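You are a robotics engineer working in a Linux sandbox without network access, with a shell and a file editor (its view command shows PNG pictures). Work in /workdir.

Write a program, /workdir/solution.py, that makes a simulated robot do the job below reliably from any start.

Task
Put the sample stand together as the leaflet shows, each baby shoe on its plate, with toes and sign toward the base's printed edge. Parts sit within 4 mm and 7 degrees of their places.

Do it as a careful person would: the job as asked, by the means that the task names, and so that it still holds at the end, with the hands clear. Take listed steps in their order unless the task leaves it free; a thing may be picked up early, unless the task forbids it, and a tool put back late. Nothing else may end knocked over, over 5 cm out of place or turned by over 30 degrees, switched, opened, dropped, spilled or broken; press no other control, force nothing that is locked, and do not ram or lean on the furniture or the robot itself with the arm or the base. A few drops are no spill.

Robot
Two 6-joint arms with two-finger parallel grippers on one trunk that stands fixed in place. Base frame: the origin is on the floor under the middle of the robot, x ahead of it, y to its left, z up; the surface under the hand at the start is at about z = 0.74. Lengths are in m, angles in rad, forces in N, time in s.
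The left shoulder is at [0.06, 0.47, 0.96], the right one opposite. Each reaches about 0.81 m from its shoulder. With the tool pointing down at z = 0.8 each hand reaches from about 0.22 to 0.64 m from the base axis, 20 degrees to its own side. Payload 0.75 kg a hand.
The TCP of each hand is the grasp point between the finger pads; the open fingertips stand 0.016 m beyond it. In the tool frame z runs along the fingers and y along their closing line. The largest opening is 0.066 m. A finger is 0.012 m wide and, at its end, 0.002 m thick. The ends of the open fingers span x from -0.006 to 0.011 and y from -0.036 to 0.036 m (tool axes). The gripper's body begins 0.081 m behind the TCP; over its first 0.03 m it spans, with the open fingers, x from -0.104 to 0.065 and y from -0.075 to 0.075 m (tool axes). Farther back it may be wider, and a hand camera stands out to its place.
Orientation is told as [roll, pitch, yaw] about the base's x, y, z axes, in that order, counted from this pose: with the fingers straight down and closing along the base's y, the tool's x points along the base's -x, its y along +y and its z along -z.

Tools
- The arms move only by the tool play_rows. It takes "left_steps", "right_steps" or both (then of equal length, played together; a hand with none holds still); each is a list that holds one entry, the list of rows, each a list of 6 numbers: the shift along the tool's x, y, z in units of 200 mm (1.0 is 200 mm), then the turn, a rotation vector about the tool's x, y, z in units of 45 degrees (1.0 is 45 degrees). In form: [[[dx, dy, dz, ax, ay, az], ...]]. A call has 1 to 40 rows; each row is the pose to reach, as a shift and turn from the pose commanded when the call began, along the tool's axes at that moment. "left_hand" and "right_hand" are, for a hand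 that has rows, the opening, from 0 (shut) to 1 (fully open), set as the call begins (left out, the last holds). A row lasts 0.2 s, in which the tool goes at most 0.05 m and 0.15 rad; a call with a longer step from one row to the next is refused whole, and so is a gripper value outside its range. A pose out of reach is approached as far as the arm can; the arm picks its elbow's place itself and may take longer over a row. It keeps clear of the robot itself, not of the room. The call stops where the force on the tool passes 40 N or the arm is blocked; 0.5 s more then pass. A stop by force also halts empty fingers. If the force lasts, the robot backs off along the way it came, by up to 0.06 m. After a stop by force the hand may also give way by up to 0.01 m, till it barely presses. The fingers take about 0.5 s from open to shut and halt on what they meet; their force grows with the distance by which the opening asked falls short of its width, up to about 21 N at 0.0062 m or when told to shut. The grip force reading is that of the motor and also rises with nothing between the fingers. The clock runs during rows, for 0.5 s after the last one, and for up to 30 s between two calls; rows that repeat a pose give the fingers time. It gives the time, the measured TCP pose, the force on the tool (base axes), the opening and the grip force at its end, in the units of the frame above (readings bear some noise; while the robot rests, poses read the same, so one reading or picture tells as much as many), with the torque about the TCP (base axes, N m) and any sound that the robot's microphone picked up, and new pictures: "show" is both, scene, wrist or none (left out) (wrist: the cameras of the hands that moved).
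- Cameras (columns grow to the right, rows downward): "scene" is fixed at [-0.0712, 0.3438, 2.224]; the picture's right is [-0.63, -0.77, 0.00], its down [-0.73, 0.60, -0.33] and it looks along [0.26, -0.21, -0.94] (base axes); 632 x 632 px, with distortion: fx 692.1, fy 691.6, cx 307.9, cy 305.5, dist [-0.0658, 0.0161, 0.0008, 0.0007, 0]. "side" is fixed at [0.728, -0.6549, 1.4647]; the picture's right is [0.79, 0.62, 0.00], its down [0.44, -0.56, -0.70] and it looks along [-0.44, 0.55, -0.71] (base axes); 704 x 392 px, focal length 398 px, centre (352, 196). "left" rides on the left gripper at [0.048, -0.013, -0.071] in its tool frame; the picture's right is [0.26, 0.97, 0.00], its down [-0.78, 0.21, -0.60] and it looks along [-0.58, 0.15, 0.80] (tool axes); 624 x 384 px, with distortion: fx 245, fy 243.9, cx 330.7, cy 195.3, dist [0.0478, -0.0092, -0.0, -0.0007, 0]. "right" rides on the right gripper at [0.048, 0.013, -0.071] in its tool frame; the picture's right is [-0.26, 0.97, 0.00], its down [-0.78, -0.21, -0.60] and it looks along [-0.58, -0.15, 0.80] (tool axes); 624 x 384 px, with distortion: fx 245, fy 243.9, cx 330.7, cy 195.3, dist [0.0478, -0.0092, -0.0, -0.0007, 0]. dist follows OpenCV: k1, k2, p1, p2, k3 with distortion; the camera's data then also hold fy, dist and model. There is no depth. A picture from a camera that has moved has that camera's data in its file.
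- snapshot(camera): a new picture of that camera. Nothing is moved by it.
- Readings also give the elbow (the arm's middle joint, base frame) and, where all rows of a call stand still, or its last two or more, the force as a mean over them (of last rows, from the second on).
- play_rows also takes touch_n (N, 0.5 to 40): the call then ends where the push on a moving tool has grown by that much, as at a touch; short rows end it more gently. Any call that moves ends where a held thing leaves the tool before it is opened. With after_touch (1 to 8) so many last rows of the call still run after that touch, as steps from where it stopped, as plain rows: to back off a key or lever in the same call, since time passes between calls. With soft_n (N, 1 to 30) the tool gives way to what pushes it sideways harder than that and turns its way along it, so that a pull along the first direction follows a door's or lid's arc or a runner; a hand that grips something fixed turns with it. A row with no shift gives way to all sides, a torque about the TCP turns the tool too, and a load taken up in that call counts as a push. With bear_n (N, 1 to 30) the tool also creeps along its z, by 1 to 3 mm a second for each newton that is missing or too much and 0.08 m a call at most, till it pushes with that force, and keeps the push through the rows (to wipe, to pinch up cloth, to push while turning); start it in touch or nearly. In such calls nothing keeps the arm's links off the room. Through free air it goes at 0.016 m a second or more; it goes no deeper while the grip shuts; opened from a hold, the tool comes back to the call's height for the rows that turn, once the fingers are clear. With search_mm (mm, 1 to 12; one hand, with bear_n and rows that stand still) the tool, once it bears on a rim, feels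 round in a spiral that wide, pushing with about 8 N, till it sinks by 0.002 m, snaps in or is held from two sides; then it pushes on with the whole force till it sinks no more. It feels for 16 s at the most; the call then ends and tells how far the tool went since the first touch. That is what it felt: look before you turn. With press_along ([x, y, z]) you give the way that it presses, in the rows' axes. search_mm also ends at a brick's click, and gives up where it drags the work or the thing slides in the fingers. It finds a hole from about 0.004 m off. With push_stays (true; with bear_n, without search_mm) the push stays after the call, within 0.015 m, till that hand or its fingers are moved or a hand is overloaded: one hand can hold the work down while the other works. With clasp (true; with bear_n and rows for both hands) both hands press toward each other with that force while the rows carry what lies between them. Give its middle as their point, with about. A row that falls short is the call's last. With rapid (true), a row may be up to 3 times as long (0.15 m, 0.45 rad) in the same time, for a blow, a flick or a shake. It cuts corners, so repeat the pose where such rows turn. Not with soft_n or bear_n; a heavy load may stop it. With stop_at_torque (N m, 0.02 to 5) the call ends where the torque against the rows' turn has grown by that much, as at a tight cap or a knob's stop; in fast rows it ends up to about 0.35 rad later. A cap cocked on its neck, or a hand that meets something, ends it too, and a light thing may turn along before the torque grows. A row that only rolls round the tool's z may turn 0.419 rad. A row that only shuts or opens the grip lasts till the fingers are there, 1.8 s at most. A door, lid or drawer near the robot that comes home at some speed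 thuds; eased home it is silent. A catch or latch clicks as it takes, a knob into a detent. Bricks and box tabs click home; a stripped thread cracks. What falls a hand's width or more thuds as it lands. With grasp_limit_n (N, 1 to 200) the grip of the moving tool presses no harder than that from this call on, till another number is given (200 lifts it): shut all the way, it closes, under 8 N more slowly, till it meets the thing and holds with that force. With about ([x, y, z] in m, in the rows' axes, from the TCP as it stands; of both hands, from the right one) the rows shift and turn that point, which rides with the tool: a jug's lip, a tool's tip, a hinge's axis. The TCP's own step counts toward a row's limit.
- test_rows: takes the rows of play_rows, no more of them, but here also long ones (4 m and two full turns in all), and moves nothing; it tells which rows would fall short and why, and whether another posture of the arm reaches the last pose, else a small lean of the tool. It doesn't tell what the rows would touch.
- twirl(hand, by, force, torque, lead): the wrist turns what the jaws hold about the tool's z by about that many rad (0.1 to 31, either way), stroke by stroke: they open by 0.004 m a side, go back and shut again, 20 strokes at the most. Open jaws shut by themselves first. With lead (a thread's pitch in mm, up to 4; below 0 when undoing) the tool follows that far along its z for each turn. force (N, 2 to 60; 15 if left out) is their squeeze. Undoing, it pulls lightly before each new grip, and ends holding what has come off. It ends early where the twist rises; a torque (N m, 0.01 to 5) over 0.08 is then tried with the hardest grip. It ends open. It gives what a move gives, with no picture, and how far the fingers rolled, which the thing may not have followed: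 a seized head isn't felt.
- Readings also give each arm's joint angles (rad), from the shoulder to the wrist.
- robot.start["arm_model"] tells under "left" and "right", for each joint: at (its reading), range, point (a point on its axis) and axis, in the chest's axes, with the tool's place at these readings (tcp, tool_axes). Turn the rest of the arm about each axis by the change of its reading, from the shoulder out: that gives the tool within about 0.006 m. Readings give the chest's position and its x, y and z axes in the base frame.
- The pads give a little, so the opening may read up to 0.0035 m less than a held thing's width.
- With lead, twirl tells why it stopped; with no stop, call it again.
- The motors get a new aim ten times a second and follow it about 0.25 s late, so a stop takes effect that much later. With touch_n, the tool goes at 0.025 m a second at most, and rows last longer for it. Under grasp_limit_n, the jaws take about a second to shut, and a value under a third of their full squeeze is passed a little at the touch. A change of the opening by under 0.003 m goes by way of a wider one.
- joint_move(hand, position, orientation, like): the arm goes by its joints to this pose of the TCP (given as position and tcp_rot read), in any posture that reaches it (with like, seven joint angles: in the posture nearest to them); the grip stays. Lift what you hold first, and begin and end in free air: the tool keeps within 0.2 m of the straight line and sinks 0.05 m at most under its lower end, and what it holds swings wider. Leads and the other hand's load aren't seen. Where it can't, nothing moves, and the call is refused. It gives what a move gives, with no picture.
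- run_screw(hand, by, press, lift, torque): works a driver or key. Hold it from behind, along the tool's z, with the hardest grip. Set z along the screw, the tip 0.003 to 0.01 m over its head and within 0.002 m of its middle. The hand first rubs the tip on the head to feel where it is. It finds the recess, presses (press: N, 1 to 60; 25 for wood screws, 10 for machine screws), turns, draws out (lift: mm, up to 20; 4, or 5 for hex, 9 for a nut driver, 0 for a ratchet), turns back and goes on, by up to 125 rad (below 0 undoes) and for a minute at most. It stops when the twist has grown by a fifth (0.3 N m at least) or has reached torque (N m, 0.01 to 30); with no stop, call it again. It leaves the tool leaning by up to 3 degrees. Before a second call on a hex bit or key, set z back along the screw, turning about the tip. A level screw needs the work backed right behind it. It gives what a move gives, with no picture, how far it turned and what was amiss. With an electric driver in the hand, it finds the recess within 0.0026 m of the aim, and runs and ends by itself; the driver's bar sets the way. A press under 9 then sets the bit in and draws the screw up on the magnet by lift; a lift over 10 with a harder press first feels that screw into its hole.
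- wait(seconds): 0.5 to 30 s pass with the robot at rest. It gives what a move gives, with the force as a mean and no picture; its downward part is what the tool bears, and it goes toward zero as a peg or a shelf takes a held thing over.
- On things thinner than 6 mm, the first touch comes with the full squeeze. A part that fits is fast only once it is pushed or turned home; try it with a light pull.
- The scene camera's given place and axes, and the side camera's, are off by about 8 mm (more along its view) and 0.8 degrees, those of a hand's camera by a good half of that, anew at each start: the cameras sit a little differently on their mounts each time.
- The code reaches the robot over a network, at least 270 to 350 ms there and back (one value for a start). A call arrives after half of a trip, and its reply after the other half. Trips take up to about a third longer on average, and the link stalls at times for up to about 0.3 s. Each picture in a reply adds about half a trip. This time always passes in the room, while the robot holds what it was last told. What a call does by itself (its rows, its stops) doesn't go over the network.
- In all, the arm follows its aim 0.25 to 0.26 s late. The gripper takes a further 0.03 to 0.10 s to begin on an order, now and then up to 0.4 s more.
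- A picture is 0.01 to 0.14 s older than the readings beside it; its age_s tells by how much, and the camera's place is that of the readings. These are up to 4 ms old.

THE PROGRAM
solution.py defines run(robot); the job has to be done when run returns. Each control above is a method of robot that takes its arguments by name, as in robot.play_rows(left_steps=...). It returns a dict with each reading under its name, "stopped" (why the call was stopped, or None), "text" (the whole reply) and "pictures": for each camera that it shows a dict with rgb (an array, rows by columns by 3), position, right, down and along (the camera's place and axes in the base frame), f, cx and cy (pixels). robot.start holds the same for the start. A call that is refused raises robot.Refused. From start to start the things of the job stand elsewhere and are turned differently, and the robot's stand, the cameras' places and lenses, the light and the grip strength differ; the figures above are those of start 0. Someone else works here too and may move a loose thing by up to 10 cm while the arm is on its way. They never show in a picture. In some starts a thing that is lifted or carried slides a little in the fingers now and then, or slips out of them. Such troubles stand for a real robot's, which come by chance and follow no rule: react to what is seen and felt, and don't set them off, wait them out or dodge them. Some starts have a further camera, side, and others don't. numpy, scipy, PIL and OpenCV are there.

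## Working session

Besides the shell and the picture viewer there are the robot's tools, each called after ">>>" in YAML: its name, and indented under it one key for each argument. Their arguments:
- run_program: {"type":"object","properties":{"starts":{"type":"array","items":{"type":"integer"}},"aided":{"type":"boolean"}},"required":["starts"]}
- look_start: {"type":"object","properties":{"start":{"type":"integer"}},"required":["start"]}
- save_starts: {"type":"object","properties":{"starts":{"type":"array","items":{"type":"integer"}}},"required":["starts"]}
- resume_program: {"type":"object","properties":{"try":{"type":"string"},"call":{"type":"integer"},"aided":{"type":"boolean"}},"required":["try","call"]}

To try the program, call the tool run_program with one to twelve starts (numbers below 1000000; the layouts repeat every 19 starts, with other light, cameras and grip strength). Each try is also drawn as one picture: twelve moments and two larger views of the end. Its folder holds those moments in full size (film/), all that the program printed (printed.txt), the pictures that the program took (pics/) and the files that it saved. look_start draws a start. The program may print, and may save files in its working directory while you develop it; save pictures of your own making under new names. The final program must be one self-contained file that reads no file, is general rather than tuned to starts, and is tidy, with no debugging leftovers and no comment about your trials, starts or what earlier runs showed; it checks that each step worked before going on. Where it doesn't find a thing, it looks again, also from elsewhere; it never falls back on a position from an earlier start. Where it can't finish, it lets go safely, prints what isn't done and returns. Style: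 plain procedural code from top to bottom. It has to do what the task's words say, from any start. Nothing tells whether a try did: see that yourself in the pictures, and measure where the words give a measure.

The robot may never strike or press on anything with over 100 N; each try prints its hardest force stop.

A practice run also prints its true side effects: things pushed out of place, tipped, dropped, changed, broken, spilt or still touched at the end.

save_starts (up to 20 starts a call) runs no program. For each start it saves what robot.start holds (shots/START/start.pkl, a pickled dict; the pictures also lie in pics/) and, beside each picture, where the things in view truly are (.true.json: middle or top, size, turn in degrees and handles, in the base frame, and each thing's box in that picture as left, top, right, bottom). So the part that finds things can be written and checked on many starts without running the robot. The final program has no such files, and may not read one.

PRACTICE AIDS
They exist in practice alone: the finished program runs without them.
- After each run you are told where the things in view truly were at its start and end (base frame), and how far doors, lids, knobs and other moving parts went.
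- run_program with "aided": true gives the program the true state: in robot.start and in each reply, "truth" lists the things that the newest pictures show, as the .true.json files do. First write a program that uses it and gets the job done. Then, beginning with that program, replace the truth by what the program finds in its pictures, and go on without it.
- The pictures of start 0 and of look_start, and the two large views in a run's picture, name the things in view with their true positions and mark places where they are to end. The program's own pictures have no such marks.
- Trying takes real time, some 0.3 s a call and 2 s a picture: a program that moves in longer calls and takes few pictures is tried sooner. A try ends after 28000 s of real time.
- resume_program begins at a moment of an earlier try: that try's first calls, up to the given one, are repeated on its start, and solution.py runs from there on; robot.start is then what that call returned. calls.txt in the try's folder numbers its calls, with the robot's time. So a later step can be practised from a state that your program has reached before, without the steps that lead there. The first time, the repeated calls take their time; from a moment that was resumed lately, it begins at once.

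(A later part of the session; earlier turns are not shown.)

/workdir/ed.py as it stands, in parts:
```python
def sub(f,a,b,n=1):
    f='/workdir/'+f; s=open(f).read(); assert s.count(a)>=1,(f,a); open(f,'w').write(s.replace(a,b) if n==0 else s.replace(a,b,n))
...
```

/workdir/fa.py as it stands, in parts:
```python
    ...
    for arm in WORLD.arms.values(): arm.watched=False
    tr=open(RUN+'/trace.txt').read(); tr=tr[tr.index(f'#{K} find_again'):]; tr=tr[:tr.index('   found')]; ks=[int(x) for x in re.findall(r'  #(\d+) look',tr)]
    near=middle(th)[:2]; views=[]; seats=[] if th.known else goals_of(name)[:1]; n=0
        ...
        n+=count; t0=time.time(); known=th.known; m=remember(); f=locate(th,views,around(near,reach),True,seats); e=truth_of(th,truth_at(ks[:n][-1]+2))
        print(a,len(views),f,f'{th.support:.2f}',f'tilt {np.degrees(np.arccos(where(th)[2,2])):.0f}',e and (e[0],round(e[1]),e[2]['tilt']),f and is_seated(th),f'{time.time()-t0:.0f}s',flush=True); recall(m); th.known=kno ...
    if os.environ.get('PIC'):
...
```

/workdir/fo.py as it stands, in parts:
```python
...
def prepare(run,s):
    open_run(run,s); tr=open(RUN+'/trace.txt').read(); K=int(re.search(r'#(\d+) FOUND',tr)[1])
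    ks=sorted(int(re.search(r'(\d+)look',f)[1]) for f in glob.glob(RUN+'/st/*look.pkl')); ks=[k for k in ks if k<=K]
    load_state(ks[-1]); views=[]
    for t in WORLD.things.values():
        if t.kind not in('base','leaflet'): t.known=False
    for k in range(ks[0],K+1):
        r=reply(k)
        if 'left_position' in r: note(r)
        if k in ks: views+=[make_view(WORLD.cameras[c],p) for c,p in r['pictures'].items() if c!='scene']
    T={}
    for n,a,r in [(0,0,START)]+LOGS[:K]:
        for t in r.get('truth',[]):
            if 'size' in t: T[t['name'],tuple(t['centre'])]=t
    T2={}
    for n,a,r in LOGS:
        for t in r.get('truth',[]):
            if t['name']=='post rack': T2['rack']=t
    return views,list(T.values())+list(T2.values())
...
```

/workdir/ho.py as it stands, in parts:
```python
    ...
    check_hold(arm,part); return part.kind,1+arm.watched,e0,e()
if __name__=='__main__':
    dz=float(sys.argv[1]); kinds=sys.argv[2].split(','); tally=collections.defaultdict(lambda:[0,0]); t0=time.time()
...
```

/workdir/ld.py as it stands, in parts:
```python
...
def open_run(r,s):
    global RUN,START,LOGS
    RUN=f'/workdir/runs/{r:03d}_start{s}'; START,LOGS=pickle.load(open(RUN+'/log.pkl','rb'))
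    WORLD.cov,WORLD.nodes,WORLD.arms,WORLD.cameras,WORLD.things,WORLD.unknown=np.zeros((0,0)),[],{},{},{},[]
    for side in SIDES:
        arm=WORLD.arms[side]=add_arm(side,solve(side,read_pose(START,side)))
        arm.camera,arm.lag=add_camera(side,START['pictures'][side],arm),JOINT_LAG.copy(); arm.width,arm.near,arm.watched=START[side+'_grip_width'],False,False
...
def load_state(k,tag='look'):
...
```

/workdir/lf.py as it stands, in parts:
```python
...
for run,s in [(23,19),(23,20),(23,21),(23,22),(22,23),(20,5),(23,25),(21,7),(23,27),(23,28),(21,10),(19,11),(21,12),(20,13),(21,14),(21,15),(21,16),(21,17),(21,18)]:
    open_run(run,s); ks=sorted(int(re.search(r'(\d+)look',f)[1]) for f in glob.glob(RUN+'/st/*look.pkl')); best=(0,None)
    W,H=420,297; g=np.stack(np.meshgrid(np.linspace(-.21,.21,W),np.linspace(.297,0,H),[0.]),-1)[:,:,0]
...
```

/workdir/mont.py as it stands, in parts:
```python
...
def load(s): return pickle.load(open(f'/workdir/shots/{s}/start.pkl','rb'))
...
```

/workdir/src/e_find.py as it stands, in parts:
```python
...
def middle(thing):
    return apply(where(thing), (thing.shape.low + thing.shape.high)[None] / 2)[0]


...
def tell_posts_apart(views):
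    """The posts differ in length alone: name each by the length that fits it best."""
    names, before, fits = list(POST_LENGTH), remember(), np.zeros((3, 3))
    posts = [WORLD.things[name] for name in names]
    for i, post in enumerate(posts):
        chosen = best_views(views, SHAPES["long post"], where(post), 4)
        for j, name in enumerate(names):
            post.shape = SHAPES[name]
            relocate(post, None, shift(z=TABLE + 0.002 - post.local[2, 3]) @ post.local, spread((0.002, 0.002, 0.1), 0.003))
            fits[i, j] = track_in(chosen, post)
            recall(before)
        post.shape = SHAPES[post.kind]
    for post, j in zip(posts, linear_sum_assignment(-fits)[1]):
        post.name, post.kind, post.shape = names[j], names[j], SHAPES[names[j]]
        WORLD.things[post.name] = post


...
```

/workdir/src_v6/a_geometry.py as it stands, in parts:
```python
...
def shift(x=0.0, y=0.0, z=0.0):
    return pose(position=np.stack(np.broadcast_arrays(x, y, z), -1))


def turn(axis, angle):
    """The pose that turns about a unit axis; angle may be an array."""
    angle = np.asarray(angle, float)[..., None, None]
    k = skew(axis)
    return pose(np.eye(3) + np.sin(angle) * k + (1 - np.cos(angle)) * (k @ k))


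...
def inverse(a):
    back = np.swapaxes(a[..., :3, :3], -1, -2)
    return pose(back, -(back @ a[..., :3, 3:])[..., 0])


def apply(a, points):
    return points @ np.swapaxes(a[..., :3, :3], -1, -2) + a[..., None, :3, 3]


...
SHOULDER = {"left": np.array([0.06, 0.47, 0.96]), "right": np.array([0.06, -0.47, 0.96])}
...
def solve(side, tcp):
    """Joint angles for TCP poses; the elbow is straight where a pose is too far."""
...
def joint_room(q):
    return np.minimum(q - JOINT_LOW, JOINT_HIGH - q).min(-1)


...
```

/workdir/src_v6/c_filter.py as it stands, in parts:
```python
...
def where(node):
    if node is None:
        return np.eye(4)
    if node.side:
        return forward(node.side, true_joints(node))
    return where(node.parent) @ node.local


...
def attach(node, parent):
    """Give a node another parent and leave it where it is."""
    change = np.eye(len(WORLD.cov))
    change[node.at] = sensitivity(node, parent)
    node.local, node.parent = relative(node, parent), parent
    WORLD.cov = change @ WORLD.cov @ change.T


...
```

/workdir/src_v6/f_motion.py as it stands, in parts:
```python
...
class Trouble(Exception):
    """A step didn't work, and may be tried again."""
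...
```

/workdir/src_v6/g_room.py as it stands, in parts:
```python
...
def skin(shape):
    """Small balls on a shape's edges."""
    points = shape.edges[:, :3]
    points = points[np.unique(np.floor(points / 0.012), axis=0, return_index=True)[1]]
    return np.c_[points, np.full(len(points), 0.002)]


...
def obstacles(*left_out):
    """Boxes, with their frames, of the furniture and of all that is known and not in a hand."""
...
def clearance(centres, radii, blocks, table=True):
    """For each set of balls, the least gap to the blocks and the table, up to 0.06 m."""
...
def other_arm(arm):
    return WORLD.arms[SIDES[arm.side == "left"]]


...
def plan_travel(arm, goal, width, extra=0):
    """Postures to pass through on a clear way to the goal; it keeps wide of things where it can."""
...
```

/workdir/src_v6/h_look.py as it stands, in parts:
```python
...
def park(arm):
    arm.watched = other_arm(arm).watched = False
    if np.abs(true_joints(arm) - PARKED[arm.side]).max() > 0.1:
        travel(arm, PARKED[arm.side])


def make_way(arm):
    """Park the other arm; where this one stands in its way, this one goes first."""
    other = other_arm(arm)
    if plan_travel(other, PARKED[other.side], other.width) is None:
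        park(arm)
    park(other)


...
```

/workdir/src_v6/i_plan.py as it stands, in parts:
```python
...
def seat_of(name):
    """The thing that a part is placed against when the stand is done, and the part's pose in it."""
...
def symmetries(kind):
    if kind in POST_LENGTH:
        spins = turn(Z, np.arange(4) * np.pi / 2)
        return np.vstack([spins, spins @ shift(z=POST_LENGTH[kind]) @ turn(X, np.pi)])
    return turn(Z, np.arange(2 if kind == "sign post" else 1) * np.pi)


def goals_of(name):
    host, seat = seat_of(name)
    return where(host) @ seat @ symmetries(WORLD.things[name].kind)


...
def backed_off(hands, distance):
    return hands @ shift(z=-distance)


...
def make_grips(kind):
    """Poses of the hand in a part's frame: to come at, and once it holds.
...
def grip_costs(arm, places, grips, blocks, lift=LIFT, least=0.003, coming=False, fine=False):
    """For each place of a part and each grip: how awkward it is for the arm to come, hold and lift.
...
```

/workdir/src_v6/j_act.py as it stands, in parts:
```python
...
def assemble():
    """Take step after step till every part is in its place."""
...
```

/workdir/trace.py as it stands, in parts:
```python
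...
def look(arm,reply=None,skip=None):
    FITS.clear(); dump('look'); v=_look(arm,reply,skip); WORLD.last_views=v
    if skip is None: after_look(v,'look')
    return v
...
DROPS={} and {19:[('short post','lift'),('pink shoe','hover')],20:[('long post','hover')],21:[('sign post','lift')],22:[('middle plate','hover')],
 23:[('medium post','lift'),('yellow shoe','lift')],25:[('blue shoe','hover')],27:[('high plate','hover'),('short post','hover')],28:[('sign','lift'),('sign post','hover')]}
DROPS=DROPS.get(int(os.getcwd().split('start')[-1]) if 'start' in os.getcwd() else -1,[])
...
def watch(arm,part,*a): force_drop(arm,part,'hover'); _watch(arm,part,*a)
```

```bash
cd /workdir; cat > pl.py <<'EOF'
"""ideal planning through perturbed layouts: python3 pl.py seed count"""
exec(open('ld.py').read())
import re
WORLD.grips={kind: make_grips(kind) for kind in (*HOLES, "plate", *SHOE_PLATES, "sign")}
SRC=[(23,19),(23,20),(23,21),(23,22),(25,42),(25,43),(25,44),(25,45),(25,46),(25,47),(25,48),(25,49),(25,50),(25,51),(21,14),(21,15),(21,16),(21,17),(21,18)]
def free(t,gap):
    b=skin(t.shape); mates=[t]+[WORLD.things[n] for n in {'rack':('medium post','long post'),'sign':('block',)}.get(t.name,())]
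    pts=apply(where(t),b[:,:3]) if t.kind!='base' else apply(where(t),np.array([(x,y,.01) for x in np.linspace(-.15,.15,20) for y in np.linspace(-.105,.105,15)]))
    return clearance(pts[None],.002,obstacles(*mates),table=False)[0]>gap and pts[:,0].min()>.215
def make(seed):
    rng=np.random.default_rng(seed); run,s=SRC[seed%19]; open_run(run,s); K=int(re.search(r'#(\d+) FOUND',open(RUN+'/trace.txt').read())[1])
    load_state(min(k for k in (int(re.search(r'(\d+)look',f)[1]) for f in glob.glob(RUN+'/st/*look.pkl')) if k>K)); T=WORLD.things
    all_=shift(*rng.normal(0,(.012,.03)))
    for t in T.values(): t.local=all_@t.local
    for t in T.values():
        if t.name in('leaflet','block','medium post','long post'): continue
        mates=[t]+[T[n] for n in {'rack':('medium post','long post'),'sign':('block',)}.get(t.name,())]; was=[m.local for m in mates]; c=middle(t)*(1,1,0)
        for k in range(40):
            yaw=rng.choice([0,np.pi,np.pi/2,-np.pi/2])+rng.normal(0,.12) if t.name=='base' else rng.normal(0,.2) if t.name in('rack','sign') else rng.uniform(-np.pi,np.pi)
            M=shift(*c+np.r_[rng.normal(0,.02,2),0])@turn(Z,yaw)@shift(*-c)
            for m,w in zip(mates,was): m.local=M@w
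            if free(t,.022): break
        else:
            for m,w in zip(mates,was): m.local=w
    WORLD.table_spots=np.array([middle(t)[:2] for t in T.values() if t.kind not in('leaflet','block')])
    for a in WORLD.arms.values(): a.error[:]=0; a.q=PARKED[a.side].copy(); a.width=.066
def go(arm,goal,w=None):
    q=solve(arm.side,goal) if goal.ndim==2 else goal
    if plan_travel(arm,q,max(arm.width,w or 0)) is None or joint_room(q)<-.12: raise Trouble(f'no way {arm.side}')
    arm.q=q; arm.width=w or arm.width
def travel(arm,goal,opening=None,**k): go(arm,goal,opening)
def take(arm,part,g):
    go(arm,backed_off(where(part)@g.hand,g.back+.01),g.opening); arm.q=solve(arm.side,where(part)@g.held); arm.width=g.width; attach(part,arm); part.grip=g
def leave(arm,part,place,host):
    arm.q=solve(arm.side,place@inverse(part.local)); attach(part,host); arm.width=part.grip.opening; arm.q=solve(arm.side,backed_off(where(arm),part.grip.back))
def pick(arm,part,g):
    make_way(arm); take(arm,part,g); arm.q=solve(arm.side,shift(z=LIFT)@where(arm))
def put(arm,part,place):
    part.puts+=1; OUT.append('put:'+part.name[:6]); make_way(arm); go(arm,shift(z=LIFT)@place@inverse(part.local)); leave(arm,part,place,None)
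def pass_over(arm,part,place,g):
    OUT.append('pass:'+part.name[:6]); make_way(arm); go(arm,place@inverse(part.local)); first=part.grip; take(other_arm(arm),part,g); arm.width=first.opening; arm.q=solve(arm.side,backed_off(where(arm),first.back)); park(arm)
def set_in(arm,part,i):
    (host,seat),sym=seat_of(part.name),symmetries(part.kind)[i]; make_way(arm); go(arm,shift(z=HOVER)@where(host)@seat@sym@inverse(part.local))
    watch(arm,part,shift(z=0.015)@where(host)@seat@sym,WORLD.things.get(PLATE_POSTS.get(part.name),host))
    if not arm.watched: OUT.append('UNWATCHED:'+part.name[:6])
    leave(arm,part,where(host)@seat@sym,host); part.placed=True
def recover(): pass
_ns=next_step
def next_step(part,goals,least=.003):
    st=_ns(part,goals,least); st.least=getattr(st,'least',least); return st
_cs=choose_step
def choose_step():
    p,st=_cs()
    if st.what in('pick','seat') and st.cost>(12 if st.what=='pick' else 5) or getattr(st,'least',1)<.003: OUT.append(f'{st.what}:{p.name[:6]}={st.cost:.0f}'+('!' if st.least<.003 else ''))
    return p,st
_p=print
def print(*a,**k): OUT.append('!!'+str(a[0]))
if __name__=='__main__':
  for seed in (range(int(sys.argv[1]),int(sys.argv[1])+int(sys.argv[2])) if sys.argv[1][0]!='=' else map(int,sys.argv[2:])):
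    make(seed); OUT=[]; t0=time.time(); B=where(WORLD.things['base'])
    try: assemble(); r='ok'
    except Defeat as e: r=f'DEFEAT {e}'
    _p(seed,f'({B[0,3]:.2f},{B[1,3]:.2f},{np.degrees(np.arctan2(B[1,0],B[0,0])):.0f})',r,*[o for i,o in enumerate(OUT) if o not in OUT[:i]][:14],f'{time.time()-t0:.0f}s',flush=True)
EOF
(python3 pl.py 0 30 > pl1.txt 2>&1 &) ; timeout 560 python3 pl.py 30 30 > pl2.txt 2>&1; cat pl1.txt pl2.txt | sed 's/put:[a-z]* *[a-z]* //g; s/pass:sign //' | cut -c1-200
```

```text
0 (0.46,0.09,-15) ok 15s
1 (0.35,0.21,-93) ok 16s
2 (0.41,0.32,80) ok 13s
3 (0.50,0.16,-90) ok 27s
4 (0.54,0.21,174) DEFEAT no way is left to place: low plate, middle plate, high plate 9s
5 (0.35,0.10,91) ok !!no way right 37s
6 (0.43,0.16,174) ok 24s
7 (0.53,0.15,94) ok 24s
8 (0.46,0.16,177) DEFEAT no way is left to place: short post 1s
9 (0.46,0.24,-0) ok 14s
10 (0.34,0.12,-109) ok 22s
11 (0.48,0.31,-175) ok 17s
12 (0.51,0.18,-1) ok 23s
13 (0.54,0.12,10) DEFEAT no way is left to place: middle plate, high plate 7s
14 (0.42,0.05,-4) ok 9s
15 (0.32,0.23,-82) ok 24s
16 (0.32,0.11,-93) ok 25s
17 (0.43,0.19,-14) ok 21s
18 (0.52,0.28,8) ok 26s
19 (0.49,0.19,165) ok 28s
20 (0.35,0.23,-94) ok 17s
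21 (0.36,0.35,85) ok 13s
22 (0.45,0.20,82) ok 20s
23 (0.54,0.23,179) ok 28s
24 (0.37,0.16,87) ok 21s
25 (0.43,0.09,174) ok 25s
26 (0.49,0.06,91) DEFEAT no way is left to place: middle plate, high plate 11s
27 (0.53,0.20,-15) DEFEAT no way is left to place: short post 1s
28 (0.45,0.27,173) DEFEAT no way is left to place: high plate 3s
29 (0.35,0.14,-109) ok 22s
30 (0.50,0.28,6) DEFEAT no way is left to place: high plate 4s
31 (0.48,0.16,-10) ok 24s
32 (0.50,0.24,6) ok 13s
33 (0.47,0.06,-5) ok pass:middle 20s
34 (0.35,0.22,-87) ok 22s
35 (0.31,0.11,-93) ok 27s
36 (0.42,0.16,174) ok 35s
37 (0.55,0.27,15) ok 20s
38 (0.49,0.15,161) DEFEAT no way is left to place: low plate, middle plate, high plate 8s
39 (0.36,0.20,97) ok 17s
40 (0.37,0.30,-96) ok 13s
41 (0.47,0.25,-86) ok 18s
42 (0.54,0.18,166) DEFEAT no way is left to place: low plate, middle plate, high plate 13s
43 (0.34,0.16,-92) ok 21s
44 (0.43,0.12,5) ok 21s
45 (0.51,0.11,-86) ok 23s
46 (0.48,0.22,166) DEFEAT no way is left to place: sign 17s
47 (0.45,0.24,82) ok 18s
48 (0.37,0.19,-103) ok 25s
49 (0.46,0.30,80) ok 12s
50 (0.48,0.15,-6) ok 27s
51 (0.49,0.19,8) ok 28s
52 (0.43,0.09,1) ok 13s
53 (0.36,0.23,92) ok 19s
54 (0.32,0.08,-93) ok 16s
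55 (0.42,0.10,-89) ok 18s
56 (0.48,0.31,3) ok 30s
57 (0.46,0.16,178) ok 27s
```

```bash
cd /workdir; pkill -f pl.py; python3 - <<'EOF'
from ed import *
sub('pl.py',"    except Defeat as e: r=f'DEFEAT {e}'\n","""    except Defeat as e:
        r='DEFEAT'; names=str(e).split(': ')[-1].split(', ')
        for n in names if 'left' in str(e) else ():
            p=WORLD.things[n]; g=WORLD.grips[p.kind]; bl=obstacles(p); G=goals_of(names[0] if n in PLATE_POSTS else n); P=where(p); A=list(WORLD.arms.values())
            c=lambda P,bl,**k:'/'.join(str(int(np.isfinite(grip_costs(a,P,g,bl,LIFT,-.001,**k)[:,slice(None) if k else ~g.rough]).sum())) for a in A)
            r+=f' [{n} ({P[0,3]:.2f},{P[1,3]:.2f},{np.degrees(np.arctan2(P[1,0],P[0,0])):.0f}) r{np.hypot(*(P[:3,3]-SHOULDER["left"])[:2]):.2f} pick {c(P[None],bl,coming=True)} free {c(P[None],obstacles(*WORLD.things.values()),coming=True)} seat {c(G,bl)} free {c(G,None)}]'
""")
EOF
(python3 pl.py = 4 8 13 26 27 > pl1.txt 2>&1 &) ; timeout 560 python3 pl.py = 28 30 38 42 46 > pl2.txt 2>&1; sleep 3; cat pl1.txt pl2.txt | cut -c1-330; sed -n '/^SHOULDER/,/^def joint_twists/p' src/a_geometry.py
```

```text
4 (0.54,0.21,174) DEFEAT [low plate (0.51,0.42,-149) r0.45 pick 392/0 free 404/0 seat 0/0 free 0/0] [middle plate (0.38,0.75,144) r0.42 pick 208/0 free 208/0 seat 0/0 free 0/0] [high plate (0.40,0.60,-23) r0.37 pick 360/0 free 360/0 seat 0/0 free 0/0] 11s
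8 (0.46,0.16,177) DEFEAT [short post (0.78,0.22,176) r0.76 pick 0/0 free 1/0 seat 416/0 free 968/0] 2s
13 (0.54,0.12,10) DEFEAT [middle plate (0.33,0.43,-82) r0.28 pick 121/0 free 121/0 seat 0/0 free 48/0] [high plate (0.45,0.33,-67) r0.41 pick 361/0 free 363/0 seat 0/0 free 48/0] 9s
26 (0.49,0.06,91) DEFEAT [middle plate (0.28,0.05,-174) r0.48 pick 105/63 free 109/71 seat 0/0 free 51/22] [high plate (0.32,0.37,75) r0.28 pick 175/0 free 176/0 seat 0/0 free 51/22] 11s
27 (0.53,0.20,-15) DEFEAT [short post (0.84,0.31,139) r0.79 pick 0/0 free 0/0 seat 840/0 free 1536/0] 1s
28 (0.45,0.27,173) DEFEAT [high plate (0.73,0.55,-171) r0.68 pick 0/0 free 0/0 seat 79/0 free 80/0] 4s
30 (0.50,0.28,6) DEFEAT [high plate (0.72,0.35,-16) r0.67 pick 0/0 free 4/0 seat 54/0 free 56/0] 5s
38 (0.49,0.15,161) DEFEAT [low plate (0.32,0.61,-44) r0.29 pick 136/0 free 136/0 seat 0/0 free 0/0] [middle plate (0.31,0.49,100) r0.25 pick 167/0 free 174/0 seat 0/0 free 0/0] [high plate (0.35,0.36,112) r0.32 pick 287/0 free 331/0 seat 0/0 free 0/0] 10s
42 (0.54,0.18,166) DEFEAT [low plate (0.54,0.38,-128) r0.49 pick 300/0 free 300/0 seat 0/0 free 0/0] [middle plate (0.43,0.70,-66) r0.44 pick 205/0 free 205/0 seat 0/0 free 0/0] [high plate (0.39,0.55,118) r0.34 pick 228/0 free 229/0 seat 0/0 free 0/0] put:long p 16s
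46 (0.48,0.22,166) DEFEAT [sign (0.63,-0.07,-70) r0.78 pick 0/0 free 76/0 seat 890/0 free 890/0] put:yellow put:pink s 20s
SHOULDER = {"left": np.array([0.06, 0.47, 0.96]), "right": np.array([0.06, -0.47, 0.96])}
UPPER_ARM, FOREARM, HAND = np.array([0.05955, 0, 0.3]), 0.3, 0.1998
JOINT_AXES = (Z, Y, Y, Z, Y, Z)
JOINT_LOW = np.array([-2.2, -1.4, 0.33, -2.0, 0.13, -2.95])
JOINT_HIGH = np.array([2.2, 1.225, 2.85, 2.0, 2.12, 2.95])
TOOL_DOWN = turn(Y, np.pi)


def links(side, q):
    """The frames of the six joints and of the TCP."""
    frame, frames = pose(position=SHOULDER[side]), []
    for j, before in enumerate((0 * Z, 0 * Z, UPPER_ARM, FOREARM * Z, 0 * Z, 0 * Z)):
        frame = frame @ pose(position=before) @ turn(JOINT_AXES[j], q[..., j])
        frames.append(frame)
    return frames + [frame @ shift(z=HAND)]


def forward(side, q):
    return links(side, q)[-1]


def solve(side, tcp):
    """Joint angles for TCP poses; the elbow is straight where a pose is too far."""
    wrist = tcp[..., :3, 3] - tcp[..., :3, 2] * HAND - SHOULDER[side]
    out, upper = np.hypot(wrist[..., 0], wrist[..., 1]), np.linalg.norm(UPPER_ARM)
    offset = np.arctan2(UPPER_ARM[0], UPPER_ARM[2])
    cosine = (out**2 + wrist[..., 2] ** 2 - upper**2 - FOREARM**2) / (2 * upper * FOREARM)
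    bend = np.arccos(np.clip(cosine, -1, 1))
    waist, elbow = np.arctan2(wrist[..., 1], wrist[..., 0]), bend + offset
    shoulder = np.arctan2(out, wrist[..., 2]) - offset
    shoulder -= np.arctan2(FOREARM * np.sin(bend), upper + FOREARM * np.cos(bend))
    m = turn(Y, -shoulder - elbow) @ turn(Z, -waist) @ tcp
    roll, pitch = np.arctan2(m[..., 1, 2], m[..., 0, 2]), np.arccos(np.clip(m[..., 2, 2], -1, 1))
    return np.stack([waist, shoulder, elbow, roll, pitch, np.arctan2(m[..., 2, 1], -m[..., 2, 0])], -1)


def joint_room(q):
    return np.minimum(q - JOINT_LOW, JOINT_HIGH - q).min(-1)


def bend_of(q):
    return q[..., 2] - JOINT_LOW[2]


def joint_twists(side, q):
```

```bash
cd /workdir; cat > fp.py <<'EOF'
"""reach map for picks: max distance from the left shoulder by yaw against the radial direction"""
exec(open('ld.py').read())
open_run(25,47); WORLD.things={}; arm=WORLD.arms['left']
for kind in sys.argv[1:]:
    g=make_grips(kind); out=[]
    for yaw in range(-90,91,15):
        rs=np.arange(.55,.86,.005); P=shift(.06+rs,.47,TABLE+STANDS_AT.get(kind,0))@turn(Z,np.radians(yaw))
        c=grip_costs(arm,P,g,obstacles(),LIFT,-.001,coming=True); ok=np.isfinite(c).any(1)
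        out.append(f'{yaw}:{rs[ok].max()*1e3:.0f}' if ok.any() else f'{yaw}:-')
    print(kind,len(g.cost),*out)
EOF
python3 fp.py plate "pink shoe" "short post" "sign post" sign; python3 - <<'EOF'
import pickle,glob,numpy as np
rows={}
for f in sorted(glob.glob('/workdir/runs/02[1-5]_*/log.pkl'))+sorted(glob.glob('/workdir/runs/019_*/log.pkl')):
    s=int(f.split('start')[1].split('/')[0])%19
    if s in rows: continue
    st,_=pickle.load(open(f,'rb')); rows[s]=st['truth']
out={}
for s,T in rows.items():
    for t in T:
        if 'size' not in t or 'strap' in t['name']: continue
        c=np.array(t['centre'][:2]); sh=min([(.06,.47),(.06,-.47)],key=lambda p:np.linalg.norm(c-p)); d=c-sh
        k='shoe' if 'baby' in t['name'] else t['name']; out.setdefault(k,[]).append((np.linalg.norm(d),(t['yaw']-np.degrees(np.arctan2(d[1],d[0]))+180)%360-180))
for k,v in out.items(): print(k,*[f'{r*1e3:.0f}/{y:.0f}' for r,y in sorted(v)[::-1][:7]])
EOF
```

```text
plate 600 -90:785 -75:780 -60:775 -45:770 -30:740 -15:700 0:675 15:690 30:695 45:695 60:705 75:715 90:710
pink shoe 345 -90:785 -75:785 -60:780 -45:760 -30:720 -15:675 0:655 15:665 30:670 45:695 60:730 75:755 90:765
short post 1152 -90:750 -75:755 -60:750 -45:750 -30:750 -15:755 0:750 15:755 30:750 45:750 60:750 75:755 90:750
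sign post 464 -90:780 -75:785 -60:780 -45:780 -30:780 -15:790 0:780 15:790 30:780 45:780 60:780 75:785 90:780
sign 1646 -90:665 -75:690 -60:740 -45:780 -30:810 -15:815 0:820 15:815 30:810 45:780 60:740 75:690 90:665
stand base 574/132 552/38 523/42 523/-157 518/29 515/-60 515/41
short post 746/-44 712/55 585/-55 583/123 557/-87 555/-132 478/-61
shoe plate 686/-24 652/16 596/-55 573/-152 535/-26 518/42 493/-91
shoe 662/51 635/42 616/30 605/-34 583/-140 581/-42 564/-152
medium post 656/-82 603/-47 568/-48 567/-92 566/-80 558/-81 551/-95
long post 649/-90 579/-102 567/-105 557/-90 551/-91 551/-104 549/-113
sign post 761/-177 705/-2 701/-9 676/-24 659/-83 585/67 578/-48
purple sign 704/-60 685/-110 662/-116 659/-159 652/-97 650/-142 647/-157
sign block 704/-60 685/-110 662/-116 659/-159 652/-97 650/-142 647/-157
```

```bash
cd /workdir; ls; wc -l src/*.py; diff -r src src_v6 && echo same
```

```text
all20.pkl
b_shapes_ba.py
ba.py
build.py
c1.py
c2.py
cal.pkl
cal0.py
cal1.py
cal2.py
col.pkl
cu.py
d1.py
dev.py
ds.py
e1.py
e10.py
e2.py
e3.py
e4.py
e5.py
e6.py
e7.py
e8.py
e9.py
ed.py
edit1.py
ex.py
fa.py
fin.py
fing.pkl
fo.py
fo1.txt
fo2.txt
fp.py
gl.py
h1.txt
h2.txt
ho.py
kin.py
ld.py
leaf.pkl
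lf.py
lib0.py
lib1.py
m1.py
m2.py
m3.py
m4.py
m5.py
m6.py
m7.py
m8.py
mont.py
ov.py
p1.py
pics
pl.py
pl1.txt
pl2.txt
q1.py
q2.py
q3.py
q4.py
q5.py
q6.py
q7.py
rs.py
runs
seg.sh
sh.py
sh2.py
shoe_ds.pkl
shoe_fit.pkl
shoe_p.pkl
shoeviews.pkl
shots
sl.py
sm.py
solution.py
solution_dev.py
sp.pkl
sp20.pkl
src
src.pkl
src_v1
src_v2
src_v2.pkl
src_v3
src_v4
src_v5
src_v6
st
start0
t1.py
t2.py
t3.py
t4.py
t5.py
t6.py
t7.py
t8.py
t9.py
tr.py
trace.py
trace.txt
v
vis0.py
wr.py
   149 src/a_geometry.py
   217 src/b_shapes.py
   130 src/c_filter.py
   363 src/d_vision.py
   297 src/e_find.py
   118 src/f_motion.py
   149 src/g_room.py
   266 src/h_look.py
   279 src/i_plan.py
   442 src/j_act.py
  2410 total
same
```

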